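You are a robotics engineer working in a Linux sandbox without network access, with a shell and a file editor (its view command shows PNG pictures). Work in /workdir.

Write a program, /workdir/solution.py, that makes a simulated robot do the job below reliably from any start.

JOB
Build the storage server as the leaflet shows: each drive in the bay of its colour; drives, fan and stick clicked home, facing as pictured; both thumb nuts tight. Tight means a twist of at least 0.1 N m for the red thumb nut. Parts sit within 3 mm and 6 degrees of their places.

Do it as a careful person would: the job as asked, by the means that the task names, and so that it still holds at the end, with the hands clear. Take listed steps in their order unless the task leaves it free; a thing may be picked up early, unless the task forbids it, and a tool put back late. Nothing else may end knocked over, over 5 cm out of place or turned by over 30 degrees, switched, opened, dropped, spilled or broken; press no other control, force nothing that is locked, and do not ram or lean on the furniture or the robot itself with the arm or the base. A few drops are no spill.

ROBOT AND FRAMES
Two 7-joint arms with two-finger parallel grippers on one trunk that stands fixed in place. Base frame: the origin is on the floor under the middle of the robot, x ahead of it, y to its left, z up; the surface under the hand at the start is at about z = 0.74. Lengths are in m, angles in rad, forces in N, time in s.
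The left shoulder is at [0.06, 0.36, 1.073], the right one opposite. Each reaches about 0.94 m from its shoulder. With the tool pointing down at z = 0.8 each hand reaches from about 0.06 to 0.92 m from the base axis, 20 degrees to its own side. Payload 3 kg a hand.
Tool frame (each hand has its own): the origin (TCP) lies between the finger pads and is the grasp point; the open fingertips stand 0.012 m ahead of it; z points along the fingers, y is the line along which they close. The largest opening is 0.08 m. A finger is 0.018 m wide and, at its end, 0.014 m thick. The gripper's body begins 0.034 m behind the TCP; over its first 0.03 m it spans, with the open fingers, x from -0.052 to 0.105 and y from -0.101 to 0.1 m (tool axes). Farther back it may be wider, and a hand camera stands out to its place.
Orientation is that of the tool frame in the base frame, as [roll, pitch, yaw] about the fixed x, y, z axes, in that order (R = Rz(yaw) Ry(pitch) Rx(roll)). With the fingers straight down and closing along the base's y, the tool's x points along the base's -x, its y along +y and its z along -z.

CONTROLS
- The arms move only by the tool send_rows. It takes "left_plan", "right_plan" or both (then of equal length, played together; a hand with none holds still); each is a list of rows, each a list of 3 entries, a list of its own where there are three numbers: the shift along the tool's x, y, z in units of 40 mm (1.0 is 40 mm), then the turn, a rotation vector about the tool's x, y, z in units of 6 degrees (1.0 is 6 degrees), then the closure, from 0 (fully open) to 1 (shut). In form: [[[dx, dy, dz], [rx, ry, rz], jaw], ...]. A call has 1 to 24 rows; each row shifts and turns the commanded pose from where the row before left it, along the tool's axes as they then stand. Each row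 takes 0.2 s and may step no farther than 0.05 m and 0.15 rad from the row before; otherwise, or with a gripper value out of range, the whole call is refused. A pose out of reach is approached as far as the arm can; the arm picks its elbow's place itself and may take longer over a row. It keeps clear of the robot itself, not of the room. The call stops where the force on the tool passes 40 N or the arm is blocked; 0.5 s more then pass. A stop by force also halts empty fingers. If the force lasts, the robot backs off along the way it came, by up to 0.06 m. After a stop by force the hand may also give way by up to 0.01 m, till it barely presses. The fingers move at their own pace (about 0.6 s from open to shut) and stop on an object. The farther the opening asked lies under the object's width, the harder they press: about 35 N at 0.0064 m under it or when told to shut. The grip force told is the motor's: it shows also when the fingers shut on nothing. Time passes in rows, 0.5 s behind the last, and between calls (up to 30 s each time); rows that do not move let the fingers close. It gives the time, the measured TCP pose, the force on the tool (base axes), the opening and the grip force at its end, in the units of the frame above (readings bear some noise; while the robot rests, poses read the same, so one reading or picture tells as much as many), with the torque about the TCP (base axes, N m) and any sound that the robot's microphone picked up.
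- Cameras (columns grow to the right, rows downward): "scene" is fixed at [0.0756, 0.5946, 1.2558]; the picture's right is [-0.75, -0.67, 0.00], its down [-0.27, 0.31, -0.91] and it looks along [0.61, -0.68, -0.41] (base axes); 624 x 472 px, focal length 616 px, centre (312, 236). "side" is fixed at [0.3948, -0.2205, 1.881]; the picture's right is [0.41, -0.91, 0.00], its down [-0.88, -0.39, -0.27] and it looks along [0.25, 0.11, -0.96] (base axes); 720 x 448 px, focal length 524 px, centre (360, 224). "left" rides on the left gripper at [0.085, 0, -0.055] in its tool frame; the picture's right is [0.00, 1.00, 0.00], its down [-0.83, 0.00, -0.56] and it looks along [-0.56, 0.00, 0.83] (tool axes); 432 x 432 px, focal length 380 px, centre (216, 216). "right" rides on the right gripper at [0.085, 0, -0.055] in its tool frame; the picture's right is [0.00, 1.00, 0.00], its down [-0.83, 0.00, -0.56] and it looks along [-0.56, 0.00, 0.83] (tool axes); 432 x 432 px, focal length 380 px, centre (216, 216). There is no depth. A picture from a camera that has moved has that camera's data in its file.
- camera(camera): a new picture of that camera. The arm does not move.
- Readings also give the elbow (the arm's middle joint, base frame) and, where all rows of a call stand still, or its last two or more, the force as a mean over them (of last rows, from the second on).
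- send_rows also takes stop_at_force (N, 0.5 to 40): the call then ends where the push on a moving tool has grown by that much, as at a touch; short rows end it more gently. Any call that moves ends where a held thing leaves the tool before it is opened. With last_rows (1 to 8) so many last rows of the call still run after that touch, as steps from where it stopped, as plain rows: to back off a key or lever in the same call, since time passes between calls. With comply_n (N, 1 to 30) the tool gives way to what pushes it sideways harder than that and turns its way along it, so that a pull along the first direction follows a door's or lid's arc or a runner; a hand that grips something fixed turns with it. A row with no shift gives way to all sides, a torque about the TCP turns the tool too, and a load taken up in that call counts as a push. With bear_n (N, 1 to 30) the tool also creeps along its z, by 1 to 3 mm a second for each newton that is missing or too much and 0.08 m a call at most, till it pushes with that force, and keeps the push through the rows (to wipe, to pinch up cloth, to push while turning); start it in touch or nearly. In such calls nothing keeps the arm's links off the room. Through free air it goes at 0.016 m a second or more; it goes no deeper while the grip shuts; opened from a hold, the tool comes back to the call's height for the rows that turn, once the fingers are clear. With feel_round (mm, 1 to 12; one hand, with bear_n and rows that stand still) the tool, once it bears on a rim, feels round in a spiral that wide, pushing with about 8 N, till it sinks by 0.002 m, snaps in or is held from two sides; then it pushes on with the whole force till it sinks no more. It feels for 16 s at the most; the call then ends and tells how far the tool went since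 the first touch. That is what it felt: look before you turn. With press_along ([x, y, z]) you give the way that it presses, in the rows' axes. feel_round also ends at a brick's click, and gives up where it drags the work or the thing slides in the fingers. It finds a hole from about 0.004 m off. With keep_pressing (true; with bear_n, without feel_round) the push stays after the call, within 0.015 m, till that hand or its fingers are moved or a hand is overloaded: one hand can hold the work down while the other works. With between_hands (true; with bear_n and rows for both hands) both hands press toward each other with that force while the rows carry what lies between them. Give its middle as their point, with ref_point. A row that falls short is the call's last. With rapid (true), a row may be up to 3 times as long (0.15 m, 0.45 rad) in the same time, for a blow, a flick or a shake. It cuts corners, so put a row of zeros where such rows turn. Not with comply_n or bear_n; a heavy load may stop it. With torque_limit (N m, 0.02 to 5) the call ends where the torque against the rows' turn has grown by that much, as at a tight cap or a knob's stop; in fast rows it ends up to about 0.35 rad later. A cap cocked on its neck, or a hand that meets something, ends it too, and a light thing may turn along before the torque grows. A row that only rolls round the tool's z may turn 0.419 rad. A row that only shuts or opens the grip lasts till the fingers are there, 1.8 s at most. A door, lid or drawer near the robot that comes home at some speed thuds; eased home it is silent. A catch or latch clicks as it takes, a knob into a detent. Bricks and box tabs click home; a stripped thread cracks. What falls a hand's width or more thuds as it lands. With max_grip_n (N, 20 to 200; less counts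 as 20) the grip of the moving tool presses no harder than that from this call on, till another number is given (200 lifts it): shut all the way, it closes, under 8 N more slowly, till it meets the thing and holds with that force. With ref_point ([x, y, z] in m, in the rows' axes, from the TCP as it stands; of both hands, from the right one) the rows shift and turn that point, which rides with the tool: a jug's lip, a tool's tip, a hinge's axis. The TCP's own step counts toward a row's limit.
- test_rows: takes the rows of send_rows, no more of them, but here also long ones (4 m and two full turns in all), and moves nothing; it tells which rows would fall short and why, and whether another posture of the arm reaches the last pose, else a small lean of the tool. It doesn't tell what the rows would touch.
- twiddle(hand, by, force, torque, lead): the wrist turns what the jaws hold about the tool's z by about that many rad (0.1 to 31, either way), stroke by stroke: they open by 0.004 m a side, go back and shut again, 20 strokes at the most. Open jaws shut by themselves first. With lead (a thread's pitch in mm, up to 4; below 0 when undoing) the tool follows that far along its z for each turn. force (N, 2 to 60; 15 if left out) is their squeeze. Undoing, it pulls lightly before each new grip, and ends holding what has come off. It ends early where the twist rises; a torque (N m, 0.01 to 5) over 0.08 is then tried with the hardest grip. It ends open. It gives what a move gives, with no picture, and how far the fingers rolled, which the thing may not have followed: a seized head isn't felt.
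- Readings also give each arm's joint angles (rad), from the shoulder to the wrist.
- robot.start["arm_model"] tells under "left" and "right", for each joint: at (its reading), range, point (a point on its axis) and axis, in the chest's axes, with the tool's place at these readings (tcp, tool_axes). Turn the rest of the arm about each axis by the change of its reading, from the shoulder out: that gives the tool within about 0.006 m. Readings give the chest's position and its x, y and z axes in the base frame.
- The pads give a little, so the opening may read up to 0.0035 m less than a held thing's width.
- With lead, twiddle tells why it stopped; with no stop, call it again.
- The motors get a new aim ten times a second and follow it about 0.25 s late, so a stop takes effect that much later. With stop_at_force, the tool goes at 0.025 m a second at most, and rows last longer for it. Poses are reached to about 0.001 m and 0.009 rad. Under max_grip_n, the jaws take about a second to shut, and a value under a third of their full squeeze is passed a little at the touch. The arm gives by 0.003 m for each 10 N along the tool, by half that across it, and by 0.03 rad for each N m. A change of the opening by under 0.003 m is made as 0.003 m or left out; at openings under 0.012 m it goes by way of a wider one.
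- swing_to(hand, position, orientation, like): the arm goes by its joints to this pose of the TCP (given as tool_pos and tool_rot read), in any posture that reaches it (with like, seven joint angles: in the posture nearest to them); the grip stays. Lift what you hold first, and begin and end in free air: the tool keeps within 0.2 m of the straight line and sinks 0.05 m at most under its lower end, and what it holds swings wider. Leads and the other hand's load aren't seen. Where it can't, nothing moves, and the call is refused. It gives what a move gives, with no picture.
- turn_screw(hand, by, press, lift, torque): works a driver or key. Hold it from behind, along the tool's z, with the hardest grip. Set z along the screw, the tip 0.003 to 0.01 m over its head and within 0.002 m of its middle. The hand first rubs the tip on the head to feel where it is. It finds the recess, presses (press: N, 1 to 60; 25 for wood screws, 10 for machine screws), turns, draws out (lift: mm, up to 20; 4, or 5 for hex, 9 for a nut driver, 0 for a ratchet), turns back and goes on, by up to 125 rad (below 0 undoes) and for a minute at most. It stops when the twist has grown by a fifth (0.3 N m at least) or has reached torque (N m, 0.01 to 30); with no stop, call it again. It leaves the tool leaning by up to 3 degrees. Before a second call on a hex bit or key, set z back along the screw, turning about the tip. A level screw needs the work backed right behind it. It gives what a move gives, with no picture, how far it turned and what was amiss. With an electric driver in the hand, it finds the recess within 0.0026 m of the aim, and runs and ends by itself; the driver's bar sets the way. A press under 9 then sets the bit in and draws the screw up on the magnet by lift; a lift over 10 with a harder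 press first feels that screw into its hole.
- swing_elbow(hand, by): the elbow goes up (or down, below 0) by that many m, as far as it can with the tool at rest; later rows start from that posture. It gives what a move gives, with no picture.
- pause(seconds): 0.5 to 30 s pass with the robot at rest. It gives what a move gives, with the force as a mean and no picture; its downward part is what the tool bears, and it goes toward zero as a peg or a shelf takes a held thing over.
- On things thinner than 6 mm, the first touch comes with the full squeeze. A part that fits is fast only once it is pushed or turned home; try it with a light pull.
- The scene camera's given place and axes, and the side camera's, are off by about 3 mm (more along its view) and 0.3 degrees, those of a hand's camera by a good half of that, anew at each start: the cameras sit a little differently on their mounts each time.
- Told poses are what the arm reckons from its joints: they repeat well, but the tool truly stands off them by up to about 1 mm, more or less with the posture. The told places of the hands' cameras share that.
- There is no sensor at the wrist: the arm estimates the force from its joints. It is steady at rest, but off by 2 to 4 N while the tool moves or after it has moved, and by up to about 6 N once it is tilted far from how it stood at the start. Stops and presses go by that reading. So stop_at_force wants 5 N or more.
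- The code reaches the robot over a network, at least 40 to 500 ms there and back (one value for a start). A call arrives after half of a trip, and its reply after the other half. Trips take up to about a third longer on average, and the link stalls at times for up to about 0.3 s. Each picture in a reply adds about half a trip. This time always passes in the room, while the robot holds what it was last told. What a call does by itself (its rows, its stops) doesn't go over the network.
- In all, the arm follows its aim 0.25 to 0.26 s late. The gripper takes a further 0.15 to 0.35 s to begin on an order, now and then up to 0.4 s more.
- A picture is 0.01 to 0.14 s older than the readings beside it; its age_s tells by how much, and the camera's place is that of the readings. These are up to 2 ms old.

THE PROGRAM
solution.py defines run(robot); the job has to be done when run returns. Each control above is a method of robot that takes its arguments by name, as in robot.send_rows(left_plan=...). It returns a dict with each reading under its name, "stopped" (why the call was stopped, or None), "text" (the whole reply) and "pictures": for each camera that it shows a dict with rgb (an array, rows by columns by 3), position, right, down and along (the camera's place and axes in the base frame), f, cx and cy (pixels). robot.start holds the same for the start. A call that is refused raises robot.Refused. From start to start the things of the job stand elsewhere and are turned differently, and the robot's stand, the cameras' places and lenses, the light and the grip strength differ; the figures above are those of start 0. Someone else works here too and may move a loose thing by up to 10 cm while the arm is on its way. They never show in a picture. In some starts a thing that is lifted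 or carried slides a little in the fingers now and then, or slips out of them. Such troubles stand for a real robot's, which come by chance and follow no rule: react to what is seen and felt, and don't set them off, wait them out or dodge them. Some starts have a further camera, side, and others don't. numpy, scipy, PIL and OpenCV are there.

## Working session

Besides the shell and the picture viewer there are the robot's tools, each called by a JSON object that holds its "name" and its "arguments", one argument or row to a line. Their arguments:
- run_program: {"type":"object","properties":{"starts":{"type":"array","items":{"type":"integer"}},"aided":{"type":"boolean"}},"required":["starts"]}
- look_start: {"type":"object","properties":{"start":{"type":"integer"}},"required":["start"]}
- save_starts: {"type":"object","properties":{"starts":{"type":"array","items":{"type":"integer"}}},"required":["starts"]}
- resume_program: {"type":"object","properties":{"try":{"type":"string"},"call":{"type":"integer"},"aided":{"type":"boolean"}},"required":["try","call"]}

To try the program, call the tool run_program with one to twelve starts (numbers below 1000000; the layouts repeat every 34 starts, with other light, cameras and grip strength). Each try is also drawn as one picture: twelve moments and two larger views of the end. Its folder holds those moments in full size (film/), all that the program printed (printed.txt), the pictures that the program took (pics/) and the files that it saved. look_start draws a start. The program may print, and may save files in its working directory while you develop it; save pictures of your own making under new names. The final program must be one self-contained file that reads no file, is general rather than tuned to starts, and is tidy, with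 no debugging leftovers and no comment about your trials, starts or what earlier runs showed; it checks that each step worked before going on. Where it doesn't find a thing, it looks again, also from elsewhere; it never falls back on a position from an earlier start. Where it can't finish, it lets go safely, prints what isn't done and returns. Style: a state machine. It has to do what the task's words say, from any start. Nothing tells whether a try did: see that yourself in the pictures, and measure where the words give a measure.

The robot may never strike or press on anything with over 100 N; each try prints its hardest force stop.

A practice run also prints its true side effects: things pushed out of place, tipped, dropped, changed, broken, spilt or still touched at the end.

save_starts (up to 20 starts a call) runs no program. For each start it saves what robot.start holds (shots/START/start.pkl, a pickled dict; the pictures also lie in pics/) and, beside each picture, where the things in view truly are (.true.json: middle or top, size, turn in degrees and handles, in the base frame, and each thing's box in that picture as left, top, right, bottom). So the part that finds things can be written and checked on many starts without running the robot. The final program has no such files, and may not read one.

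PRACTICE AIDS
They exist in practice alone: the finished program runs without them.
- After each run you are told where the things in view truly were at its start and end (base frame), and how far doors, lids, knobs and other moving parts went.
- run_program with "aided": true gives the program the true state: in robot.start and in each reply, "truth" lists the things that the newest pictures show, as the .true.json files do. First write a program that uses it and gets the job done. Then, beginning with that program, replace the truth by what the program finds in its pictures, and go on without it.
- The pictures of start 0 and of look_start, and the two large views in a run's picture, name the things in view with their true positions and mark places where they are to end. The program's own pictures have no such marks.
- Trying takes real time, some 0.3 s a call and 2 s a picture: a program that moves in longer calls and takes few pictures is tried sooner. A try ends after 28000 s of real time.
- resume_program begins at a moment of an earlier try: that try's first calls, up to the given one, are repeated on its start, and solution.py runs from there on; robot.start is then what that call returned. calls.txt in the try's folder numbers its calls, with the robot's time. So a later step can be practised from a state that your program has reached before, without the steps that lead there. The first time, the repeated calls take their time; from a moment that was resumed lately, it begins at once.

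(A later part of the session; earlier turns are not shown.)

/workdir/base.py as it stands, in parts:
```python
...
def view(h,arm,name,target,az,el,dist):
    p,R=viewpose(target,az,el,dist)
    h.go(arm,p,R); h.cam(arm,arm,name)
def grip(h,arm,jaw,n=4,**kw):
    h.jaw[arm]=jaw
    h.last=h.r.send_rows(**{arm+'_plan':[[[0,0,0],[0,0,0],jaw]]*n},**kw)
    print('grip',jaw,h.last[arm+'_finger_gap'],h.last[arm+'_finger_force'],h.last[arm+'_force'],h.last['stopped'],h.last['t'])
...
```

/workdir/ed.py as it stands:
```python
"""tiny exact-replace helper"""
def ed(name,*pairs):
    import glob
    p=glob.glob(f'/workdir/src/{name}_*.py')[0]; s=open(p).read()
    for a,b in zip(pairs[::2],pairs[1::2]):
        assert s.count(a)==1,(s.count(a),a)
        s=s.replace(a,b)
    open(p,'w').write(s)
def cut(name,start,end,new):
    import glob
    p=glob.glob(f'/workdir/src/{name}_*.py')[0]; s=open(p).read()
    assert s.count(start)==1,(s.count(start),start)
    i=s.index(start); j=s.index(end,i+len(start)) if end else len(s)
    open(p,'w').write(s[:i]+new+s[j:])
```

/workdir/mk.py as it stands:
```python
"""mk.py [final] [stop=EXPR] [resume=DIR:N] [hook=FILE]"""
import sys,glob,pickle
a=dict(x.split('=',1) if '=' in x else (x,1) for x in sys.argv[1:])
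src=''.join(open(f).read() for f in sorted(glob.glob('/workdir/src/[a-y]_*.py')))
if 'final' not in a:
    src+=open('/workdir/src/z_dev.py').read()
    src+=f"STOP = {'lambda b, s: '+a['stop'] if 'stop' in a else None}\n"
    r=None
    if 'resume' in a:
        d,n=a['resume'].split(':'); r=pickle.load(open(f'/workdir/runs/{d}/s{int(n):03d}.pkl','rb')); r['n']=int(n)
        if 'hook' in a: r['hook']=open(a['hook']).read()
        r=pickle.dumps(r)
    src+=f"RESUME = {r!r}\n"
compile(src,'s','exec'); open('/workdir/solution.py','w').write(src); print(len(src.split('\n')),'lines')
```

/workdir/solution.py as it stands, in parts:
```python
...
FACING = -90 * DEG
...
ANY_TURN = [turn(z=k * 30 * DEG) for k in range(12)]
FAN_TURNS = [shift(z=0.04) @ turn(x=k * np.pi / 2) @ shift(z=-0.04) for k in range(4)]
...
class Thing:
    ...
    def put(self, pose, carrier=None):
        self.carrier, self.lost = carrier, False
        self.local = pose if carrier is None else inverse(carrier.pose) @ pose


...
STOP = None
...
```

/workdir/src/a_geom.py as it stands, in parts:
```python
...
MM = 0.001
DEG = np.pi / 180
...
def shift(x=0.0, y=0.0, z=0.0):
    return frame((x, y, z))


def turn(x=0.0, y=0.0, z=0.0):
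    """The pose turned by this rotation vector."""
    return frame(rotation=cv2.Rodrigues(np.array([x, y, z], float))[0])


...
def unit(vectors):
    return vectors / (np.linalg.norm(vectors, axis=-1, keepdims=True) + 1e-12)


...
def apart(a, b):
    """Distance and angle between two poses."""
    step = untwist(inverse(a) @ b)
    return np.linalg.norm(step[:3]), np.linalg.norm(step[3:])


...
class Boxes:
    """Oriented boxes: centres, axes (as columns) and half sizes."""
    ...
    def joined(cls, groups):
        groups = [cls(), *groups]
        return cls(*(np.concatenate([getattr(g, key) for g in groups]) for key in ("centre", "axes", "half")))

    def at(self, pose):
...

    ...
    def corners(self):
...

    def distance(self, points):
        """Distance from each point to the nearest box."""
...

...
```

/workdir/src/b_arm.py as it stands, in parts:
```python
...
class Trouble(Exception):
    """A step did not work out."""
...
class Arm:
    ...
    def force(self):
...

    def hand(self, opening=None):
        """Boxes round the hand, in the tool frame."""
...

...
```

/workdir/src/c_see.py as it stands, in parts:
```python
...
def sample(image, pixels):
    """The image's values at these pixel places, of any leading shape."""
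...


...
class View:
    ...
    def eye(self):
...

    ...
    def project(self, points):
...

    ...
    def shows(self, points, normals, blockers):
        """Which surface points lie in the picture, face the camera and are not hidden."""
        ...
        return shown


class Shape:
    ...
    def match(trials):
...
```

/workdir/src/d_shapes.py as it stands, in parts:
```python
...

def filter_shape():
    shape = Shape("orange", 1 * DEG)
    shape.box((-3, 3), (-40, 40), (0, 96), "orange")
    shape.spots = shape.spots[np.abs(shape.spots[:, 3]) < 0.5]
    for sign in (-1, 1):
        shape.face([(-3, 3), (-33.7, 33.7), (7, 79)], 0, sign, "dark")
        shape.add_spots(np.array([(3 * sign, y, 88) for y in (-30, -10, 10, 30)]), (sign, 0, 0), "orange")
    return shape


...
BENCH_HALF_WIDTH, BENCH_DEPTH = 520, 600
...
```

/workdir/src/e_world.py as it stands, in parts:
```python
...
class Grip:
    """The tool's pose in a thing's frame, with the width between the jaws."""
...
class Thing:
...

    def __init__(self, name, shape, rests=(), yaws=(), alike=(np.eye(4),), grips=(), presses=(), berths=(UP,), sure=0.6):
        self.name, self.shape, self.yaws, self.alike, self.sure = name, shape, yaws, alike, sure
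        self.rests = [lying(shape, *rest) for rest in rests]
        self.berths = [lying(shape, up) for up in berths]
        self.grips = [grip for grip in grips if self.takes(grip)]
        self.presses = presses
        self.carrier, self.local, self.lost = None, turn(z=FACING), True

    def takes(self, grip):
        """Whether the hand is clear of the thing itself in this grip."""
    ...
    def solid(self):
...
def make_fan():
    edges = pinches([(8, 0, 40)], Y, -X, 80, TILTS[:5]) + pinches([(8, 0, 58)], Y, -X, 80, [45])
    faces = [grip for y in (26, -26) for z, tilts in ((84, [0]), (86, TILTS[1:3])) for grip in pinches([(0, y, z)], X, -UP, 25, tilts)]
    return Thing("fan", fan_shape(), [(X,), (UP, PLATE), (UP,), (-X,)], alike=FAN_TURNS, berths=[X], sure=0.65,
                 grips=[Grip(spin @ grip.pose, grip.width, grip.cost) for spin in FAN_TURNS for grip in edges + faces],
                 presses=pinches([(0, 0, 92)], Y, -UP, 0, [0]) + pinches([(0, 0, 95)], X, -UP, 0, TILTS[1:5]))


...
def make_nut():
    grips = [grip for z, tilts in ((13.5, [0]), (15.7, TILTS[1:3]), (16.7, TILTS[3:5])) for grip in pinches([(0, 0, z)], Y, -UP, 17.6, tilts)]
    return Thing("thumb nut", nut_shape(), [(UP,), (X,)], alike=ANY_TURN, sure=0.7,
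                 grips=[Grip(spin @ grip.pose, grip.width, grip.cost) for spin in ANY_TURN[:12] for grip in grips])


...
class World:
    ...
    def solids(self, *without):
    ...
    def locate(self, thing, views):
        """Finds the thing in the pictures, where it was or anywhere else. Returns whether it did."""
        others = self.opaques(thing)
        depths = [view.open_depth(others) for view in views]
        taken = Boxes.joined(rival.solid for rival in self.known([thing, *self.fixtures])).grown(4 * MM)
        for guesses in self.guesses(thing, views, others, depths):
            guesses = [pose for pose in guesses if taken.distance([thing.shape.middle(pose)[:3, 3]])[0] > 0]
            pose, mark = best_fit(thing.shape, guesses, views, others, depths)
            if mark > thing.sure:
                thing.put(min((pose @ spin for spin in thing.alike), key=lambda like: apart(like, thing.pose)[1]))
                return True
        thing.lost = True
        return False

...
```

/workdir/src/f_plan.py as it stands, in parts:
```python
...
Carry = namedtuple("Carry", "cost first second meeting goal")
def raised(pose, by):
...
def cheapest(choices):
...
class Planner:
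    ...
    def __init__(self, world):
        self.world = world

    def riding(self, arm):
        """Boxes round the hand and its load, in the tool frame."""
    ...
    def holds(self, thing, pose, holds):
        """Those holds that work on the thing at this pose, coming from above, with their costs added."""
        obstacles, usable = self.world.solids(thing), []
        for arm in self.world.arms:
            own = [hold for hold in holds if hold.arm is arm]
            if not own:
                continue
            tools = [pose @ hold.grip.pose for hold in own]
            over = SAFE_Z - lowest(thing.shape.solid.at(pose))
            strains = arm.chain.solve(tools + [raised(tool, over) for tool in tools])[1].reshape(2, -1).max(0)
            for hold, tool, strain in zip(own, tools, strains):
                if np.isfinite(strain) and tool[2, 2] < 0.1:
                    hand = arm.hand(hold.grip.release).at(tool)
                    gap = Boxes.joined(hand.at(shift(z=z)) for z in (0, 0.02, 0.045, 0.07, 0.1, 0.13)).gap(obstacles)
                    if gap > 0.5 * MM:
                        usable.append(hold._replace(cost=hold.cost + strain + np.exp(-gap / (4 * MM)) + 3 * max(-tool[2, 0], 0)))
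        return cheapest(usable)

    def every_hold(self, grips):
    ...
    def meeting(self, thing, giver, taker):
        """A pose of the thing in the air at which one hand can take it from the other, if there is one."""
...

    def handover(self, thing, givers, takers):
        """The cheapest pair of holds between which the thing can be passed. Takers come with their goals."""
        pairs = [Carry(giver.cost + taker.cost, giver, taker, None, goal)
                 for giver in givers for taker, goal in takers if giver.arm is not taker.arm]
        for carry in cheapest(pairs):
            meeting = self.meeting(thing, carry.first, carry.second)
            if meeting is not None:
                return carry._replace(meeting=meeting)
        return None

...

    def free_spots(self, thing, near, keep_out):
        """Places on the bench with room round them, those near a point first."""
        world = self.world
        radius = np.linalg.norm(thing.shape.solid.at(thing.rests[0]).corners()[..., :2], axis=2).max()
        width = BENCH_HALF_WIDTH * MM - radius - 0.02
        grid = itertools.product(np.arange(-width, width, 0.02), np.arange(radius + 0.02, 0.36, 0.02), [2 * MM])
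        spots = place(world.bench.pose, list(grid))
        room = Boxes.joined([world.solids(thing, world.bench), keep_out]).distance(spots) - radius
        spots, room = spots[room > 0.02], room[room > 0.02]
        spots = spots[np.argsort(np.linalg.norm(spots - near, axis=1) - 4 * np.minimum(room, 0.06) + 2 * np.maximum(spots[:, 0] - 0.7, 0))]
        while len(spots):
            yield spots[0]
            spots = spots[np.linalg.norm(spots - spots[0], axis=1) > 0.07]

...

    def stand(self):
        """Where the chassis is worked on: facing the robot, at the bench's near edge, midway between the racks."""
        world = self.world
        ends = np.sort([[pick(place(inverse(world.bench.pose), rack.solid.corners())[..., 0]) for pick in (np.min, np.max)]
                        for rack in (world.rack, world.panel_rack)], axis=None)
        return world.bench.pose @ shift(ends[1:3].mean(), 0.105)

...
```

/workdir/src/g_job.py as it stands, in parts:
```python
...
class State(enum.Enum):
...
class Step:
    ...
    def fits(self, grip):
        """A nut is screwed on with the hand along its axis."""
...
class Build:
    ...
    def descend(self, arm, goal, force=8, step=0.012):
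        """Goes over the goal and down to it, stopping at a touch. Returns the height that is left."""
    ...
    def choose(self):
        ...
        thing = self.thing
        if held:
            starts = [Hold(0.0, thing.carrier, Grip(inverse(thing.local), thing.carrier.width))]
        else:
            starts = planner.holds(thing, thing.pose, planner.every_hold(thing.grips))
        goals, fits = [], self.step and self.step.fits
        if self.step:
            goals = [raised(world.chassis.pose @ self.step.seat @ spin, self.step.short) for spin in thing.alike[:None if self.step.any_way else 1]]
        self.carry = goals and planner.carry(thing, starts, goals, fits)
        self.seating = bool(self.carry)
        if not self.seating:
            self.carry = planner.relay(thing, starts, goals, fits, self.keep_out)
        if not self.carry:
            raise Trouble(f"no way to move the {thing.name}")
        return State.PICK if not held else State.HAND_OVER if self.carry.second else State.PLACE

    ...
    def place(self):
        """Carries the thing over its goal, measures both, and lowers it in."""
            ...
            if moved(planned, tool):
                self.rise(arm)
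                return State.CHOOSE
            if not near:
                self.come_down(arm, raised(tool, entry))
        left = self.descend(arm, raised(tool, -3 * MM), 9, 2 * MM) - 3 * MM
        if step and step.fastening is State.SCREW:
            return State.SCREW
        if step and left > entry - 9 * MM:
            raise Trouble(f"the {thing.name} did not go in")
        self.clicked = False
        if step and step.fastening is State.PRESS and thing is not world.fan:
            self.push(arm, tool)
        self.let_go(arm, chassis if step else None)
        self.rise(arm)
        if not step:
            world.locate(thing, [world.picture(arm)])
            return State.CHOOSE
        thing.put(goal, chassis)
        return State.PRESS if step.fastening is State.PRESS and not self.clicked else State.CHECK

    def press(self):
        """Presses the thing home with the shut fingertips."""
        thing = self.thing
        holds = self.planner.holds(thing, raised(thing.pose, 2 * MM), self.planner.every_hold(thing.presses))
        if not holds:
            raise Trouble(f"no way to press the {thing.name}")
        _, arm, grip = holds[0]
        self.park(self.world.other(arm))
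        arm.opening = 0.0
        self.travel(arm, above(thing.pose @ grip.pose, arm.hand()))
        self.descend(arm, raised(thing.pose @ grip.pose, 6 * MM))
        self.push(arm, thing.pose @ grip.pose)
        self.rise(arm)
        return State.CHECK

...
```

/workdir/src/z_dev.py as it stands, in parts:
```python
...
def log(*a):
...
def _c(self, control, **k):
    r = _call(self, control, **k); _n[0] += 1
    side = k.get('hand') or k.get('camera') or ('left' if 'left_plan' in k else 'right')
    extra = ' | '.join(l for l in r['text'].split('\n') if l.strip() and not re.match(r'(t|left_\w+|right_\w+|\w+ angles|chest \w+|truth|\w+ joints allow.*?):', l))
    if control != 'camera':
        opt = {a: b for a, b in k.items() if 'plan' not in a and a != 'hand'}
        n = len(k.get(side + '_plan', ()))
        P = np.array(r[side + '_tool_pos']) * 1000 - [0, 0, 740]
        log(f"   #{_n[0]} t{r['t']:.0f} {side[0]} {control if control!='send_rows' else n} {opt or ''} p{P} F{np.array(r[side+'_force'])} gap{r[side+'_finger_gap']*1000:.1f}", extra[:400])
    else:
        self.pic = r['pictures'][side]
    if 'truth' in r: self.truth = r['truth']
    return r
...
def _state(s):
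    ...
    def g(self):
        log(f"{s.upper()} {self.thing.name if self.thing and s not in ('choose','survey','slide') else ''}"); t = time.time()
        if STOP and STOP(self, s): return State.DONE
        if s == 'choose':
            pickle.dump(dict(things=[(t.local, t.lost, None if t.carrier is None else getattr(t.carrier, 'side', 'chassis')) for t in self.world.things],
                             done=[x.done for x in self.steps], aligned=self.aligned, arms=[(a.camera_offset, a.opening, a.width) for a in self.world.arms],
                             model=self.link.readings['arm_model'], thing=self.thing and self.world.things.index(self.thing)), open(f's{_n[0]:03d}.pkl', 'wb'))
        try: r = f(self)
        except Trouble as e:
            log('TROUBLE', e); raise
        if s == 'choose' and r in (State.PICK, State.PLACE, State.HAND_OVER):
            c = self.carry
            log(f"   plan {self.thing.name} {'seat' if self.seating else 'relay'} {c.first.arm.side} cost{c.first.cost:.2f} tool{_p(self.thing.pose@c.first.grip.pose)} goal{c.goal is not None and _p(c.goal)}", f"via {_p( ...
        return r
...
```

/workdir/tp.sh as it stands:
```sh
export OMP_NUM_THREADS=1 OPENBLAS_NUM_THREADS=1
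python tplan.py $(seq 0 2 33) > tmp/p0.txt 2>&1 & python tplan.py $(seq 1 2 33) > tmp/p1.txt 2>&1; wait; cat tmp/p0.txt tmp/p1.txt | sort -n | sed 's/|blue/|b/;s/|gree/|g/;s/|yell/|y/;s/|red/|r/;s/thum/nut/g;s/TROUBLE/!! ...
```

```bash
cd /workdir && export OMP_NUM_THREADS=1 OPENBLAS_NUM_THREADS=1 && python - <<'E'
from ed import *
ed('e','grips=(), presses=()','grips=(), turns=(np.eye(4),), presses=()',
'self.grips = [grip for grip in grips if self.takes(grip)]','self.grips = [Grip(spin @ grip.pose, grip.width, grip.cost) for grip in grips if self.takes(grip) for spin in turns]',
'grips=[Grip(spin @ grip.pose, grip.width, grip.cost) for spin in FAN_TURNS for grip in edges + faces],','grips=edges + faces, turns=FAN_TURNS,',
'''sure=0.7,
                 grips=[Grip(spin @ grip.pose, grip.width, grip.cost) for spin in ANY_TURN[:6+6] for grip in grips])'''.replace('6+6','12'),'''grips=grips, turns=ANY_TURN[:12], sure=0.7)''')
ed('f','''        self.world = world
''','''        self.world = world
        self.meetings = {}
''')
cut('f','    def handover(','    def free_spots(','''    def ends(self, thing, goals, holds, fits=None):
        """Those holds that work at one of the goals, each with its goal."""
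        holds = [hold for hold in holds if fits is None or fits(hold.grip)]
        return [(hold, goal) for goal in goals for hold in self.holds(thing, goal, holds)]

    def handover(self, thing, givers, ends):
        """The cheapest carry from one of the givers to one of the ends by way of the other hand."""
        pairs = [Carry(giver.cost + taker.cost + 1, giver, taker, None, goal)
                 for giver in givers for taker, goal in ends if giver.arm is not taker.arm]
        for carry in cheapest(pairs):
            key = carry.first.arm, carry.first.grip, carry.second.grip
            if key not in self.meetings:
                self.meetings[key] = self.meeting(thing, carry.first, carry.second)
            if self.meetings[key] is not None:
                return carry._replace(meeting=self.meetings[key])
        return None

    def direct(self, thing, starts, goals, fits=None):
        """The cheapest carry from one of these holds to one of the goals in the same grip."""
        return next(iter(cheapest(Carry(hold.cost, hold, None, None, goal) for hold, goal in self.ends(thing, goals, starts, fits))), None)

    def carry(self, thing, starts, goals, fits, keep_out):
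        """The best way to a goal, or else to a free place on the bench from which the thing can go on.

        Returns the carry and whether it ends at a goal."""
        every = self.every_hold(thing.grips)
        ends = self.ends(thing, goals, every, fits)

        def finish(holds):
            return self.direct(thing, holds, goals, fits) or self.handover(thing, holds, ends)

        carry = goals and finish(starts)
        if carry:
            return carry, True
        for passed in (False, True):
            carries = []
            for spot in itertools.islice(self.free_spots(thing, keep_out), 24):
                for rest, yaw in itertools.product(thing.berths, FACING + np.arange(4) * np.pi / 2):
                    pose = shift(*spot[:2]) @ turn(z=yaw) @ rest
                    there = self.handover(thing, starts, self.ends(thing, [pose], every)) if passed else self.direct(thing, starts, [pose])
                    onward = there and self.holds(thing, pose, every)
                    onward = onward and (finish(onward) if goals else onward[0])
                    if onward:
                        carries.append(there._replace(cost=there.cost + onward.cost))
                if len(carries) > 5:
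                    break
            if carries:
                return cheapest(carries)[0], False
        raise Trouble(f"no way to move the {thing.name}")

''')
cut('f','    def free_spots(','    def stand(','''    def free_spots(self, thing, keep_out):
        """Places on the bench with room round them, the near and roomy ones first."""
        world = self.world
        radius = np.linalg.norm(thing.shape.solid.at(thing.berths[0]).corners()[..., :2], axis=2).max()
        width = BENCH_HALF_WIDTH * MM - radius - 0.03
        grid = itertools.product(np.arange(-width, width, 0.02), np.arange(radius + 0.03, 0.36, 0.02), [2 * MM])
        spots = place(world.bench.pose, list(grid))
        room = Boxes.joined([world.solids(thing, world.bench), keep_out]).distance(spots) - radius
        spots, room = spots[room > 0.015], room[room > 0.015]
        way = np.linalg.norm(spots - thing.pose[:3, 3], axis=1)
        spots = spots[np.argsort(way - 4 * np.minimum(room, 0.06) + 2 * np.maximum(spots[:, 0] - 0.72, 0))]
        while len(spots):
            yield spots[0]
            spots = spots[np.linalg.norm(spots - spots[0], axis=1) > 0.06]

''')
cut('g','        self.carry = goals and planner.carry','        return State.PICK if not held','''        self.carry, self.seating = planner.carry(thing, starts, goals, fits, self.keep_out)
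''')
E
time bash tp.sh
```

```text
0: slide r0 80/80 |b l30|g r15|y l0|r l0|fan l30>r r0|dust l0|side r0|side r0|lid r0|nut r0|nut l0|boot l33| 10s
1: nut r15 R(0.64,-0.61)|slide r0 70/70 |b l30|g r15|y l0|r l0|fan l30>r r15|dust l0|side r0|side r0|lid r0|nut r0|nut l0|boot l33| 12s
2: fan l15 R(0.82,0.30)|nut l0 R(0.61,0.41)|slide r0 17/17 |b l0|g l0|y l0|r l0|fan l30>r r0|dust l0|side r0|side r0|lid r0|nut r30 R(0.73,-0.27)|nut r0|nut l0|boot l33| 24s
3: nut l0 R(0.61,0.36)|slide r0 12/12 |b l0|g l0|y l0|r l0|fan l15 R(0.76,-0.09)|fan r0>l l90|dust l0|side r0|side r0|lid r0|nut r30 R(0.73,-0.26)|nut r0|nut l0|boot l33| 25s
4: nut l0 R(0.61,0.26)|nut r0 R(0.63,-0.66)|slide r0 58/58 |b r0|g r15|y r0|r r0| !! no way to move the fan 10s
5: nut l0 R(0.68,0.31)|slide r0 15/15 |b l30|g r15|y l0|r l0|fan l30>r r15|dust l0|side r0|side r0|lid r30| !! no way to move the nutb nut 22s
6: nut r0 R(0.65,-0.46)|slide l0 12/12 |b l0|g l0|y l0|r l0|fan l0>r r0|dust l0|side r0|side r0|lid r0|nut l30 R(0.71,0.46)|nut r0|nut l0|boot l33| 22s
7: nut l0 R(0.61,0.36)|nut l0 R(0.69,0.36)|slide r0 68/68 |b l0|g l0|y l0|r l0|fan l0>r r0|dust l0|side r0|side r0|lid r0|nut l0|nut l0|boot l33| 15s
8: nut r0 R(0.59,-0.46)|nut r0 R(0.67,-0.46)|slide l0 16/16 |b l0|g l0|y l0|r l0|fan l30v>r r0|dust l0|side r0|side r0|lid r0|nut r0|nut r0|boot l33| 17s
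9: nut l0 R(0.66,0.36)|slide r0 11/11 |b l0|g l0|y l0|r l0|fan l0>r r0|dust l0|side r0|side r0|lid r0|nut r0|nut l0|boot l33| 12s
10: nut l0 R(0.61,0.41)|slide r0 20/20 |b l0|g l0|y l0|r l0|fan l30>r r15|dust l0|side r0|side r0|lid r0|nut r0|nut l0|boot l33| 12s
11: nut l30 R(0.63,0.41)|nut r0 R(0.73,-0.25)|slide r0 18/18 |b l0|g l0|y l0|r l0|fan l0>r r0|dust l0|side r0|side r0|lid r0|nut r0|nut l0|boot l33| 15s
12: slide l0 40/40 |b l0|g l0|y l0|r l0|fan l0>r r0|dust l0|side r0|side r0|lid r0|nut r0|nut l15 R(0.71,0.41)|nut l0|boot l33| 19s
13: nut r0 R(0.69,-0.34)|slide r0 21/21 |b l0|g l0|y l0|r l0|fan l0>r r0|dust l0|side r0|side r0|lid r15|nut r0|nut l15 R(0.71,0.36)|nut l0|boot l33| 23s
14: nut r0 R(0.69,-0.31)|slide r0 17/17 |b l0|g l0|y l0|r l0|fan l15 R(0.82,0.04)|fan l0>r r0|dust l0|side r0|side r0|lid r0|nut r0|nut r0|boot l33| 14s
15: fan l30 R(0.86,0.32)|nut l0 R(0.67,0.31)|slide r0 33/33 |b r0|g l0|y l0|r l0|fan l30>r r15|dust l0|side r0|side r0|lid r0|nut r15 R(0.73,-0.37)|nut r0|nut l0|boot l33| 23s
16: slide r0 65/65 |b l0|g l0|y l0|r l0|fan l15|dust l0|side r0|side r0|lid r0|nut r0|nut l30 R(0.64,0.36)|nut l0|boot l33| 21s
17: nut r0 R(0.60,-0.66)|slide r0 36/36 |b r0|g r15|y l30|r r0|fan l0>r r0|dust l0|side r0|side r0|lid r0|nut r30 R(0.78,-0.36)|nut r0|nut r0|boot l33| 15s
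18: fan r0 R(0.79,-0.62)|nut l0 R(0.68,0.31)|nut l0 R(0.60,0.31)|slide r0 20/20 |b l30|g r15|y l0|r l0|fan r0>l l90|dust l0|side r0|side r0|lid r30| !! no way to move the nutb nut 50s
19: nut r0 R(0.65,-0.56)|nut r0 R(0.55,-0.56)|slide r0 19/19 |b l0|g l0|y l0|r l0|fan l0>r r0|dust l0|side r0|side r0|lid r0|nut r0|nut r0|boot l33| 12s
20: nut r0 R(0.73,-0.37)|slide r0 11/11 |b r0|g l0|y l0|r l0|fan l0>r r0|dust l0|side r0|side r0|lid r30v R(0.86,-0.48)|lid r15|nut r0|nut l0|boot l33| 11s
21: nut l0 R(0.66,0.36)|slide r0 15/15 |b l0|g l0|y l0|r l0| !! no way to move the fan 5s
22: fan l30 R(0.95,0.33)|nut r0 R(0.62,-0.56)|slide r0 16/16 |b l0|g l0|y l0|r l0| !! no way to move the fan 7s
23: nut l0 R(0.72,0.31)|nut r0 R(0.78,-0.35)|slide r30 21/21 |b l30|g r15|y l0|r l0|fan l0>r r0|dust l0|side r0|side r0| !! no way to move the lid 8s
24: slide r0 17/17 |b l0|g l0|y l0|r l0|fan l0>r r0|dust l0|side r0|side r0|lid r15|nut r0|nut l0|boot l33| 7s
25: fan l30 R(0.87,0.33)|nut l0 R(0.66,0.36)|nut r0 R(0.64,-0.56)| !! the chassis is out of reach 6s
26: slide r0 14/14 |b l0|g l0|y l0|r l0|fan l0>r r0|dust l0|side r0|side r0|lid r0|nut l30 R(0.63,0.41)|nut l30 R(0.71,0.41)|nut l0|nut l0|boot l33| 34s
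27: fan l15 R(0.82,0.25)|nut r0 R(0.63,-0.56)|slide r0 16/16 |b l0|g l0|y l0|r l0|fan l30>r r0|dust l0|side r0|side r0|lid r0|nut r30 R(0.73,-0.26)|nut r0|nut r0|boot l33| 21s
28: fan l15 R(0.86,0.31)|nut l15 R(0.61,0.46)|slide r15 65/65 |b l0|g l0|y l0|r l0|fan l30>r r15|dust l0|side r0|side r0|lid r0|nut r15 R(0.73,-0.16)|nut r0|nut l0|boot l33| 22s
29: nut r0 R(0.55,-0.56)|slide r0 38/38 |b l0|g l0|y l0|r l0|fan l15 R(0.82,-0.01)|fan l30>r r15|dust l0|side r0|side r0|lid r15|nut r0|nut r0|boot l33| 13s
30: nut r0 R(0.78,-0.37)|nut r0 R(0.60,-0.61)|slide r15 22/22 |b l30|g r15|y l0|r l0|fan l0>r r0|dust l0|side r0|side r0| !! no way to move the lid 8s
31: nut r0 R(0.60,-0.61)|slide r0 12/12 |b l30|g r15|y l0|r l0|fan l0>r r0|dust l0|side r0|side r0| !! no way to move the lid 5s
32: nut r0 R(0.60,-0.61)|slide r0 14/14 |b l30|g r15|y l0|r l0|fan l0>r r0|dust l0|side r0|side r0|lid r15|nut r0|nut r0|boot l33| 11s
33: nut r0 R(0.65,-0.61)|nut l0 R(0.63,0.31)|slide r0 27/27 |b r0|g l0|y l0|r l0|fan l0>r r0|dust l0|side r0|side r0|lid r0|nut r0|nut l0|boot l33| 13s
real	5m3.106s
user	8m49.999s
sys	0m0.953s
```

```bash
cd /workdir && export OMP_NUM_THREADS=1 OPENBLAS_NUM_THREADS=1 && python - <<'E'
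from ed import *
ed('d','''def filter_shape():''','''def blade_match(pose, views, others):
    """How well the fan's seven blades stand as they should in this pose. They alone tell which edge is its top."""
    radius, angle = (grid.ravel() for grid in np.meshgrid(np.arange(18, 36) * MM, np.arange(84) * 2 * np.pi / 84))
    points = place(pose, np.c_[np.full(len(angle), 6 * MM), radius * np.cos(angle), 0.04 + radius * np.sin(angle)])
    facing = [view for view in views if unit(view.eye - points[0]) @ pose[:3, 0] > 0.7 and view.shows(points[::5], pose[:3, 0], others).all()]
    return sum(np.mean(np.log(sample(view.root, view.project(points)[0]).mean(1)) * np.cos(7 * angle + 140 * DEG)) for view in facing)


def filter_shape():''')
ed('e','''                thing.put(min((pose @ spin for spin in thing.alike), key=lambda like: apart(like, thing.pose)[1]))
''','''                likes = sorted((pose @ spin for spin in thing.alike), key=lambda like: apart(like, thing.pose)[1])
                thing.put(max(likes, key=lambda like: blade_match(like, views, others)) if thing is self.fan else likes[0])
''')
ed('f','if np.isfinite(strain) and tool[2, 2] < 0.1:','if np.isfinite(strain) and tool[2, 2] < -0.6:')
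ed('g','''        if step and left > entry - 9 * MM:''','''        if step and left > entry - 7 * MM:''','''        thing.put(goal, chassis)
        return''','''        thing.put(raised(goal, -step.short), chassis)
        return''','''raised(thing.pose, 2 * MM), self.planner''','''raised(thing.pose, 2 * MM), self.planner''',
'self.descend(arm, raised(thing.pose @ grip.pose, 6 * MM))','self.descend(arm, raised(thing.pose @ grip.pose, self.step.short + 6 * MM))')
ed('z','''                             done=[x.done''','''                             done=[x.done''')
E
python mk.py
```

```text
1679 lines
```

{"name": "run_program", "arguments": {
  "starts": [9],
  "aided": true
}}

```text
start 9: the program ran to its end; ended at 869 s after 259 calls; force stops 1, the hardest at 40 N; side effects: wnas fan is still touched; picture: runs/018_start9/film.png
truly, at the start (base frame, m): server chassis middle [0.723, -0.067, 0.812], turned -85.0 degrees; dust filter middle [0.775, 0.195, 0.792], turned -90.0 degrees; clear side panel middle [0.636, -0.37, 0.795], turned -90.0 degrees; clear side panel middle [0.684, -0.37, 0.795], turned -90.0 degrees; server lid middle [0.837, -0.424, 0.754], turned -101.0 degrees; red taped drive middle [0.66, 0.161, 0.794], turned -90.0 degrees; yellow taped drive middle [0.66, 0.255, 0.794], turned -90.0 degrees; green taped drive middle [0.66, 0.114, 0.794], turned -90.0 degrees; blue taped drive middle [0.66, 0.208, 0.794], turned -90.0 degrees; server fan middle [0.844, 0.324, 0.755], turned 48.0 degrees; red thumb nut middle [0.593, 0.005, 0.747], turned -170.0 degrees; red thumb nut middle [0.573, -0.397, 0.747], turned 11.0 degrees; purple boot stick middle [0.76, 0.255, 0.765], turned -90.0 degrees
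truly, at the end (base frame, m): server chassis middle [0.656, -0.079, 0.812], turned -90.0 degrees; dust filter middle [0.775, 0.195, 0.792], turned -90.0 degrees; clear side panel middle [0.636, -0.37, 0.795], turned -90.0 degrees; clear side panel middle [0.684, -0.37, 0.795], turned -90.0 degrees; server lid middle [0.837, -0.424, 0.754], turned -101.0 degrees; red taped drive middle [0.669, -0.031, 0.82], turned -89.0 degrees; yellow taped drive middle [0.669, -0.063, 0.82], turned -90.0 degrees; green taped drive middle [0.67, -0.095, 0.82], turned -89.0 degrees; blue taped drive middle [0.67, -0.127, 0.82], turned -90.0 degrees; server fan middle [0.742, 0.27, 1.194], turned 2.0 degrees; red thumb nut middle [0.666, 0.361, 0.747], turned -75.0 degrees; red thumb nut middle [0.573, -0.397, 0.747], turned 11.0 degrees; purple boot stick middle [0.76, 0.255, 0.765], turned -90.0 degrees
HAND_OVER: the fan slipped out
SURVEY: not found: fan
SURVEY: not found: fan
SURVEY: not found: fan
SURVEY: not found: fan
SURVEY: not found: fan
```

```bash
cd /workdir && python - <<'E'
from ed import *
ed('z',"if l.strip() and not re.match","if l.strip() and 'mean force' not in l and not re.match")
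E
cat > lg.sh <<'E'
#!/bin/bash
# lg.sh RUN FROM TO  (call numbers)
awk -v a=$2 -v b=${3:-99999} '{ if (match($0,/^   #[0-9]+/)) n=substr($0,5,RLENGTH-4)+0; if (n>=a && n<=b) print }' runs/$1*/log.txt | sed "s/left_mean force.*\]//; s/{'stop_at_force': \([0-9]*\)}/f\1/; s/stopped in row \([0-9]*\) ([a-z]* hand): the force on the tool ch[a-z]* by/STOP\1/; s/  */ /g; s/\[ /[/g" | grep -v "picture [lr]" | cut -c1-${4:-170}
E
chmod +x lg.sh; ./lg.sh 018 38 125 230
```

```text
 #38 t145 r 2 p[734.7 -49.7 58.3] F[-3.7 0. 0.7] gap77.0 | stops so far: 1, the hardest at 40 N
 #39 t148 r 10 p[671.1 -65.9 57. ] F[4. -1.6 -0.7] gap77.0 stops so far: 1, the hardest at 40 N
 #40 t149 r 2 p[669.3 -64. 59.2] F[-1.3 0.8 -0.7] gap80.0 | stops so far: 1, the hardest at 40 N
 #41 t152 r 12 p[669. -64.4 185.8] F[-0.1 0.5 -0.8] gap80.0 stops so far: 1, the hardest at 40 N
 locate chassis True [0.71] (669.8,-79.0,0.9 h-89.8 l0.1) d[-3. -1.4 1.9][-0. 0.1 0.1] 0.4s
CHOOSE 
 plan blue drive seat left cost0.75 tool(661.6,207.1,91.5 h89.8 l0.6) goal(669.9,-127.0,28.9 h-89.8 l0.1) 0.1s
PICK blue drive
 #43 t159 r 19 p[449.9 -501. 378.8] F[1.4 0.8 -1.7] gap80.0 stops so far: 1, the hardest at 40 N
 #44 t163 l 16 p[661.5 207.6 186.9] F[-1.1 1.1 -0.7] gap80.0 stops so far: 1, the hardest at 40 N
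 locate blue drive True [0.8] (660.5,208.3,4.3 h-90.1 l0.7) d[-0.9 -2. -1.2][-0.5 0.5 0.1] 0.1s
 #46 t168 l 7 f10 p[660. 208.3 131. ] F[0.6 1. 0.7] gap80.0 stops so far: 1, the hardest at 40 N
 locate blue drive True [0.76] (660.6,208.3,4.5 h-90.3 l0.8) d[0. 0.1 0.3][0.3 -0. -0.2] 0.1s
 #48 t172 l 6 f10 p[660. 208.3 90.5] F[-0.6 1.7 0.8] gap80.0 stops so far: 1, the hardest at 40 N
 #49 t174 l 2 p[660. 208.2 90.6] F[-0.8 1.8 1.1] gap70.1 | stops so far: 1, the hardest at 40 N
 #50 t178 l 14 p[659.1 208.5 260.9] F[0.3 0.7 -1.9] gap70.1 stops so far: 1, the hardest at 40 N
PLACE blue drive
 #51 t181 l 13 p[670.1 -127. 261.4] F[-0.7 1.5 -3.3] gap70.1 stops so far: 1, the hardest at 40 N
 gauge blue drive 0.64 (669.7,-129.4,175.6 h-89.3 l0.2) d[1.8 -0.3 0.6][-0.2 -1.3 0.6] 0.1s
 refine chassis 0.73 (669.6,-79.6,1.0 h-89.9 l0.1) d[0.5 -0.2 0.1][-0. 0.1 -0.1] 0.3s
 #53 t188 l 11 f8 p[669.9 -127.7 154.3] F[-0.9 0.4 -2.7] gap70.1 stops so far: 1, the hardest at 40 N
 gauge blue drive 0.61 (669.5,-128.6,68.7 h-89.9 l0.0) d[-0.4 -0. -0.3][-0. 0.4 -0.2] 0.1s
 refine chassis 0.73 (669.3,-80.0,0.7 h-89.9 l0.1) d[0.4 -0.2 -0.3][0. -0. 0.] 0.2s
 #55 t196 l 24 f9 p[669.5 -127. 118.1] F[-1.6 -0.5 -1.2] gap69.9 stops so far: 1, the hardest at 40 N | STOP24 as much as was asked; the commanded pose now lies on the row's line, as far along as the tool got
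 #56 t200 l 16 f28 p[669.4 -127.1 116.6] F[-3.2 4.2 18.8] gap69.9 heard: snap | stops so far: 1, the hardest at 40 N
 #57 t203 l 2 p[669.4 -127.1 116.6] F[-0.5 1.1 -0.8] gap74.0 | stops so far: 1, the hardest at 40 N
 #58 t206 l 9 p[669.5 -127.3 173.5] F[-0.9 1.5 -1.8] gap74.0 stops so far: 1, the hardest at 40 N
PRESS blue drive
 #59 t212 l 24 p[458.1 473.9 374.2] F[-0.2 1.4 -0.4] gap74.0 stops so far: 1, the hardest at 40 N
 #60 t213 l 1 p[450.3 500.1 382.6] F[-0.6 0.9 -0.3] gap74.0 stops so far: 1, the hardest at 40 N
 #61 t218 r 16 p[669.1 -127.5 188.3] F[1.1 0.1 -1.1] gap0.0 stops so far: 1, the hardest at 40 N
 #62 t222 r 6 f8 p[669.6 -128.1 145.7] F[0.3 0.6 0.8] gap0.0 stops so far: 1, the hardest at 40 N
 #63 t226 r 18 f28 p[669.5 -127.5 142.3] F[-8.1 -3.4 22.9] gap0.0 stops so far: 1, the hardest at 40 N
 #64 t229 r 8 p[669.3 -127.9 176.7] F[0.3 0.4 -3.6] gap0.0 stops so far: 1, the hardest at 40 N
CHECK blue drive
CHOOSE 
 plan green drive seat left cost0.39 tool(661.1,112.9,90.7 h90.0 l0.4) goal(669.3,-96.0,28.7 h-89.9 l0.1) 0.1s
PICK green drive
 #65 t234 r 17 p[448.8 -498.9 381.1] F[1.1 1.6 0.4] gap0.0 stops so far: 1, the hardest at 40 N
 #66 t238 l 17 p[661.3 113. 188.1] F[-1.5 -0.2 -0.5] gap80.0 stops so far: 1, the hardest at 40 N
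 locate green drive True [0.83] (660.3,114.5,4.4 h-90.0 l0.7) d[-2. -1.3 -0.3][-0.2 0.9 -0. ] 0.1s
 #68 t243 l 7 f10 p[660.7 114.4 130.6] F[-1.4 1.9 0.2] gap80.0 stops so far: 1, the hardest at 40 N
 locate green drive True [0.8] (660.2,113.7,4.7 h-90.5 l0.5) d[0.8 -0.1 0.3][0. -0.2 -0.4] 0.1s
 #70 t247 l 6 f10 p[659.9 114. 90.9] F[-1.1 1.7 0.5] gap80.0 stops so far: 1, the hardest at 40 N
 #71 t249 l 2 p[659.7 114. 90.9] F[-1.6 1.6 0.4] gap70.1 | stops so far: 1, the hardest at 40 N
 #72 t253 l 14 p[659.3 115. 260.4] F[-1.2 1.1 -2.3] gap70.1 stops so far: 1, the hardest at 40 N
PLACE green drive
 #73 t256 l 9 p[668.8 -96.8 262.3] F[-0.7 0.7 -2.3] gap70.1 stops so far: 1, the hardest at 40 N
 gauge green drive 0.68 (669.8,-99.2,176.9 h-90.4 l1.1) d[1.3 0.7 0.2][0.5 -1.2 -0.5] 0.1s
 refine chassis 0.73 (669.5,-79.5,0.8 h-89.9 l0.1) d[-0.5 0.2 0.1][-0. 0. -0.] 0.3s
 #75 t263 l 12 f8 p[670. -95. 154.1] F[0.8 0. -2.5] gap70.1 stops so far: 1, the hardest at 40 N
 gauge green drive 0.69 (669.9,-95.3,68.3 h-89.9 l0.0) d[-0.4 -0.1 -0.1][-0. 0.4 0. ] 0.1s
 refine chassis 0.73 (669.6,-80.2,0.9 h-89.9 l0.2) d[0.7 0. 0.2][0.1 -0. -0. ] 0.2s
 #77 t270 l 24 f9 p[669.5 -95.5 118.4] F[-0.9 1.4 -1.9] gap69.9 stops so far: 1, the hardest at 40 N | STOP24 as much as was asked; the commanded pose now lies on the row's line, as far along as the tool got
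 #78 t275 l 16 f28 p[669.5 -95.4 116.9] F[-2.3 4.5 -1.3] gap69.9 heard: snap | stops so far: 1, the hardest at 40 N | STOP16 as much as was asked; the commanded pose now lies on the row's line, as far along as the tool got
 #79 t277 l 2 p[668.9 -96.1 117.3] F[-0.3 1.6 -0.5] gap74.0 | stops so far: 1, the hardest at 40 N
 #80 t279 l 9 p[668.8 -96.1 187.6] F[-1.5 2.4 -1.3] gap74.0 stops so far: 1, the hardest at 40 N
PRESS green drive
 #81 t285 l 23 p[451.3 500.6 379.4] F[-0.4 1.4 -0.7] gap74.0 stops so far: 1, the hardest at 40 N
 #82 t290 r 17 p[668.7 -96.3 187. ] F[-0.7 -0.6 0.3] gap0.0 stops so far: 1, the hardest at 40 N
 #83 t293 r 6 f8 p[669.6 -95.8 147.6] F[-0.7 0.2 0.1] gap0.0 stops so far: 1, the hardest at 40 N
 #84 t297 r 19 f28 p[669.2 -96.6 142.4] F[-9.3 -3.5 22.4] gap0.0 stops so far: 1, the hardest at 40 N
 #85 t300 r 8 p[668.6 -96.6 174.7] F[-0.1 0.1 -1.9] gap0.0 stops so far: 1, the hardest at 40 N
CHECK green drive
CHOOSE 
 plan yellow drive seat left cost0.29 tool(661.6,253.8,91.1 h89.6 l1.0) goal(669.5,-64.2,28.9 h-89.9 l0.2) 0.1s
PICK yellow drive
 #86 t305 r 18 p[449.9 -500. 380.5] F[0.8 1.2 -1.2] gap0.0 stops so far: 1, the hardest at 40 N
 #87 t309 l 16 p[661.9 255. 187.1] F[-2.4 0.4 -0.8] gap80.0 stops so far: 1, the hardest at 40 N
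 locate yellow drive True [0.83] (660.2,254.8,4.3 h-90.1 l0.4) d[-2.3 -2.3 -0.8][-0.4 1.3 0.3] 0.1s
 #89 t314 l 7 f10 p[659.9 255.4 130. ] F[-1.1 2. -0.7] gap80.0 stops so far: 1, the hardest at 40 N
 locate yellow drive True [0.76] (660.3,255.0,4.4 h-90.3 l0.6) d[-0.2 0.1 0.1][0.1 0.2 -0.2] 0.1s
 #91 t318 l 6 f10 p[661.2 254.9 90.2] F[0.7 0.9 -0.9] gap80.0 stops so far: 1, the hardest at 40 N
 #92 t320 l 2 p[660.8 254.5 90.5] F[0.7 0.5 -1.2] gap69.9 | stops so far: 1, the hardest at 40 N
 #93 t324 l 14 p[661.4 254.4 260.9] F[-0.8 0.5 -3.7] gap69.9 stops so far: 1, the hardest at 40 N
PLACE yellow drive
 #94 t328 l 12 p[667.1 -64.1 261.3] F[0. 1.2 -3.5] gap69.9 stops so far: 1, the hardest at 40 N
 gauge yellow drive 0.58 (666.7,-64.9,175.7 h-89.8 l0.0) d[-0. -0.8 0.4][-0.5 -0.1 0.6] 0.1s
 refine chassis 0.73 (669.7,-79.8,0.7 h-90.0 l0.1) d[-0.4 0.1 -0.2][-0. -0. -0.] 0.2s
 #96 t334 l 11 f8 p[669.9 -63.1 154.6] F[-0.5 -0.5 -1.5] gap69.9 stops so far: 1, the hardest at 40 N
 gauge yellow drive 0.69 (670.4,-64.5,69.0 h-90.8 l0.0) d[0.2 0.2 -0.2][0.1 -0.2 -1.1] 0.1s
 refine chassis 0.7 (669.6,-80.3,0.9 h-90.0 l0.2) d[0.5 -0.1 0.2][0. -0. -0.] 0.2s
 #98 t342 l 24 f9 p[670. -63.7 117.5] F[-1. 1.5 -1.7] gap69.9 stops so far: 1, the hardest at 40 N | STOP24 as much as was asked; the commanded pose now lies on the row's line, as far along as the tool got
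 #99 t346 l 15 f28 p[669.8 -64.2 117.3] F[-6.7 6.8 18.5] gap69.9 stops so far: 1, the hardest at 40 N
 #100 t349 l 2 p[669.2 -64.5 117.5] F[-0.1 0.9 -1.1] gap74.0 | stops so far: 1, the hardest at 40 N
 #101 t352 l 9 p[668.1 -63.2 174.4] F[0.6 1.2 -2.2] gap74.0 stops so far: 1, the hardest at 40 N
PRESS yellow drive
 #102 t357 l 23 p[451.5 500.4 380.6] F[0.6 -0.3 -0.2] gap74.0 stops so far: 1, the hardest at 40 N
 #103 t362 r 18 p[669.5 -64.7 187.1] F[0.3 1. 0. ] gap0.0 stops so far: 1, the hardest at 40 N
 #104 t365 r 6 f8 p[668.7 -63.8 145.8] F[0.9 0.7 0.3] gap0.0 stops so far: 1, the hardest at 40 N
 #105 t369 r 17 f28 p[669.8 -64.1 142.4] F[-4.3 -0.5 20.1] gap0.0 heard: snap | stops so far: 1, the hardest at 40 N
 #106 t372 r 8 p[669.5 -64.8 175.7] F[0.5 0.6 -2.5] gap0.0 stops so far: 1, the hardest at 40 N
CHECK yellow drive
CHOOSE 
 plan red drive seat left cost0.18 tool(661.2,160.1,91.4 h89.8 l0.4) goal(669.5,-32.3,28.9 h-90.0 l0.2) 0.2s
PICK red drive
 #107 t377 r 19 p[450.5 -500.1 380. ] F[-0.4 1.4 0.1] gap0.0 stops so far: 1, the hardest at 40 N
 #108 t382 l 16 p[661.8 160.6 188.1] F[0.2 0.7 -0.6] gap80.0 stops so far: 1, the hardest at 40 N
 locate red drive True [0.82] (660.5,160.5,4.6 h-90.6 l0.3) d[-0.4 -1.3 -0.8][-0.2 0.2 -0.3] 0.1s
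 #110 t387 l 7 f10 p[661. 161.5 129.9] F[0.8 -0.3 -2.4] gap80.0 stops so far: 1, the hardest at 40 N
 locate red drive True [0.81] (660.1,161.6,4.5 h-90.2 l1.0) d[-1.2 -0.4 -0.2][-0. 0.7 0.4] 0.1s
 #112 t391 l 6 f10 p[660. 160.3 90.2] F[0. 1.5 -0.5] gap80.0 stops so far: 1, the hardest at 40 N
 #113 t394 l 2 p[659.8 160.4 90.3] F[-0.7 1.6 -0.7] gap70.1 | stops so far: 1, the hardest at 40 N
 #114 t397 l 14 p[660.6 159.8 261.3] F[-0.5 1.1 -4.6] gap70.1 stops so far: 1, the hardest at 40 N
PLACE red drive
 #115 t400 l 7 p[669.9 -31.4 260.8] F[0.6 2. -3.3] gap70.1 stops so far: 1, the hardest at 40 N
 gauge red drive 0.6 (669.6,-32.4,174.7 h-90.4 l0.0) d[-0. -0.1 0.1][-0. -0.2 -0.4] 0.1s
 refine chassis 0.7 (669.3,-79.9,0.6 h-90.0 l0.1) d[-0.4 -0.2 -0.3][-0. -0. -0.] 0.2s
 #117 t407 l 11 f8 p[669.8 -30.9 154. ] F[-1.5 1.2 -1.8] gap70.1 stops so far: 1, the hardest at 40 N
 gauge red drive 0.65 (669.5,-32.3,69.4 h-90.0 l0.0) d[0.7 0.1 0.7][-0. -1. -0.1] 0.1s
 refine chassis 0.68 (669.3,-80.2,1.1 h-90.0 l0.1) d[0.3 -0. 0.5][-0. 0.1 0. ] 0.2s
 #119 t414 l 24 f9 p[669.5 -32.1 117.7] F[0.3 -0.1 -0.2] gap69.9 stops so far: 1, the hardest at 40 N | STOP24 as much as was asked; the commanded pose now lies on the row's line, as far along as the tool got
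 #120 t418 l 16 f28 p[669. -31.9 116.4] F[-6.4 8.8 22.3] gap69.9 heard: snap | stops so far: 1, the hardest at 40 N
 #121 t422 l 2 p[669. -31.8 116.5] F[0. 0.9 0.4] gap74.0 | stops so far: 1, the hardest at 40 N
 #122 t424 l 9 p[668.9 -32.9 174.1] F[0.1 1. -2.3] gap74.0 stops so far: 1, the hardest at 40 N
PRESS red drive
 #123 t430 l 22 p[450.5 500.8 380.7] F[-0.4 -0.2 -0.7] gap74.0 stops so far: 1, the hardest at 40 N
 #124 t435 r 19 p[669.7 -32. 186.7] F[-1.3 1. 0.5] gap0.0 stops so far: 1, the hardest at 40 N
 #125 t438 r 6 f8 p[668.7 -32.6 147.3] F[1.2 -0.4 0.2] gap0.0 stops so far: 1, the hardest at 40 N
```

```bash
cd /workdir && sed -i 's/s\/  \*\/ \/g;/s\/|\\? \\?stops so far: [0-9]*, the hardest at [0-9]* N\/\/; s\/ as much as was asked.*got\/\/; s\/  *\/ \/g;/' lg.sh && python - <<'E'
from ed import *
ed('z',"if l.strip() and 'mean force' not in l and","if l.strip() and 'mean force' not in l and 'stops so far' not in l and")
E
./lg.sh 018 31 38 330; echo ...; ./lg.sh 018 126 152 300
```

```text
 locate thumb nut True [0.83] (666.7,359.6,-2.7 h5.0 l0.0) d[-1.5 1.6 -0.7][-0.1 -0. 4.6] 0.1s
CHOOSE 
SLIDE 
 #32 t127 l 12 p[449.7 502.3 379.2] F[-1. 1.2 -1. ] gap21.8
 #33 t132 r 19 p[735. -49.9 187.3] F[1.3 -0.4 0.4] gap80.0
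 locate chassis True [0.7] (737.0,-65.5,1.1 h-84.6 l0.1) d[-0.3 0.5 -2.3][0. 0. 0.1] 0.5s
 #35 t138 r 10 f10 p[736. -49.6 98.7] F[1. 0.6 0.8] gap80.0
 locate chassis True [0.63] (736.7,-65.3,0.8 h-84.6 l0.1) d[-0.2 -0.3 -0.3][0. 0.1 0. ] 0.4s
 #37 t142 r 6 f10 p[735.7 -49.7 59. ] F[0.1 0.5 0.4] gap80.0
 #38 t145 r 2 p[734.7 -49.7 58.3] F[-3.7 0. 0.7] gap77.0 
...
 #126 t443 r 19 f28 p[669.2 -32.2 142.5] F[-7.1 -4.7 22.8] gap0.0
 #127 t445 r 8 p[668.8 -32.9 174.8] F[-0.1 -0.1 -1.7] gap0.0
CHECK red drive
CHOOSE 
 plan fan seat left cost1.07 tool(847.3,322.1,23.1 h47.6 l26.7) goal(669.3,-167.2,41.0 h-90.0 l0.1) via (663.0,51.7,220.5 h90.0 l60.0) tool(637.0,-21.1,262.5 h-180.0 l60.0) 0.7s
PICK fan
 #128 t451 r 20 p[449.3 -499.2 381.8] F[-0.4 1. -1.7] gap0.0
 #129 t457 l 24 p[802.7 341.8 210.7] F[-3. -0.8 -1.5] gap80.0
 #130 t458 l 3 p[846.7 321.4 190. ] F[-0.7 -1.3 -2.3] gap80.0
 locate fan True [0.86] (817.6,292.4,16.4 h39.6 l87.7) d[-1.2 -1.7 -1.5][0.1 1. 0.8] 0.1s
 #132 t466 l 13 f10 p[844.9 322.3 63. ] F[-1.5 -0.4 -0.7] gap80.0
 locate fan True [0.82] (816.9,291.9,16.7 h49.5 l87.4) d[0.3 -0.2 -0.9][0.1 -0.3 -0.4] 0.1s
 #134 t470 l 6 f32 p[844. 322.4 22.2] F[-1.9 -1.5 -2.1] gap80.0
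 #135 t471 l 2 p[844.3 322.2 22.5] F[-2.3 -1.7 -2.4] gap80.0 
 #136 t475 l 14 p[844.8 322.3 198.2] F[-0.7 -0.8 -2.5] gap80.0
HAND_OVER fan
 #137 t481 l 24 p[760.2 180.7 221.3] F[-0.3 0.4 -1.5] gap80.0
 #138 t487 l 24 p[675.5 39.6 244.5] F[2.7 -1.1 -1.7] gap80.0
 #139 t489 l 3 p[663.7 21.5 248. ] F[-0.1 -1.7 -2.6] gap80.0
 gauge fan 0.7 (663.9,51.1,221.9 h89.7 l60.2) d[0.6 -0.1 0.7][-0.1 -0.3 -0.2] 0.2s
 #141 t494 r 16 p[637. -73.7 293.1] F[1.2 0.7 -1.8] gap37.1
 #143 t499 r 7 f8 p[640.1 -21.3 262.1] F[1. 0.3 0.2] gap37.1
 #144 t500 r 2 p[640. -21.2 262.4] F[0.8 0.2 1. ] gap24.4 
 #145 t502 l 2 p[663.8 21.2 246.8] F[0.3 -1.9 0. ] gap80.0 
 #146 t506 l 11 p[663.8 89.6 286.9] F[-0.3 -1.2 -0.6] gap80.1 | stopped in row 11 (right hand): the held thing left the tool; the commanded pose is now the measured one
TROUBLE the fan slipped out
RECOVER fan
CHOOSE 
SURVEY 
 #147 t510 r 18 p[449. -500.4 380.6] F[1.8 -0.2 -0.3] gap0.0
 #148 t516 l 24 p[615. 176.3 359.6] F[0.3 -2.1 -2.5] gap80.1
 #149 t522 l 24 p[567.1 262.9 431.8] F[-0.2 -2.6 -1.5] gap80.1
 #150 t525 l 10 p[547.3 300.2 461.1] F[0.1 -3. -2.2] gap80.1
 #152 t529 l 9 p[547.2 41. 461.6] F[-0.1 -5.1 -0.8] gap80.1
```

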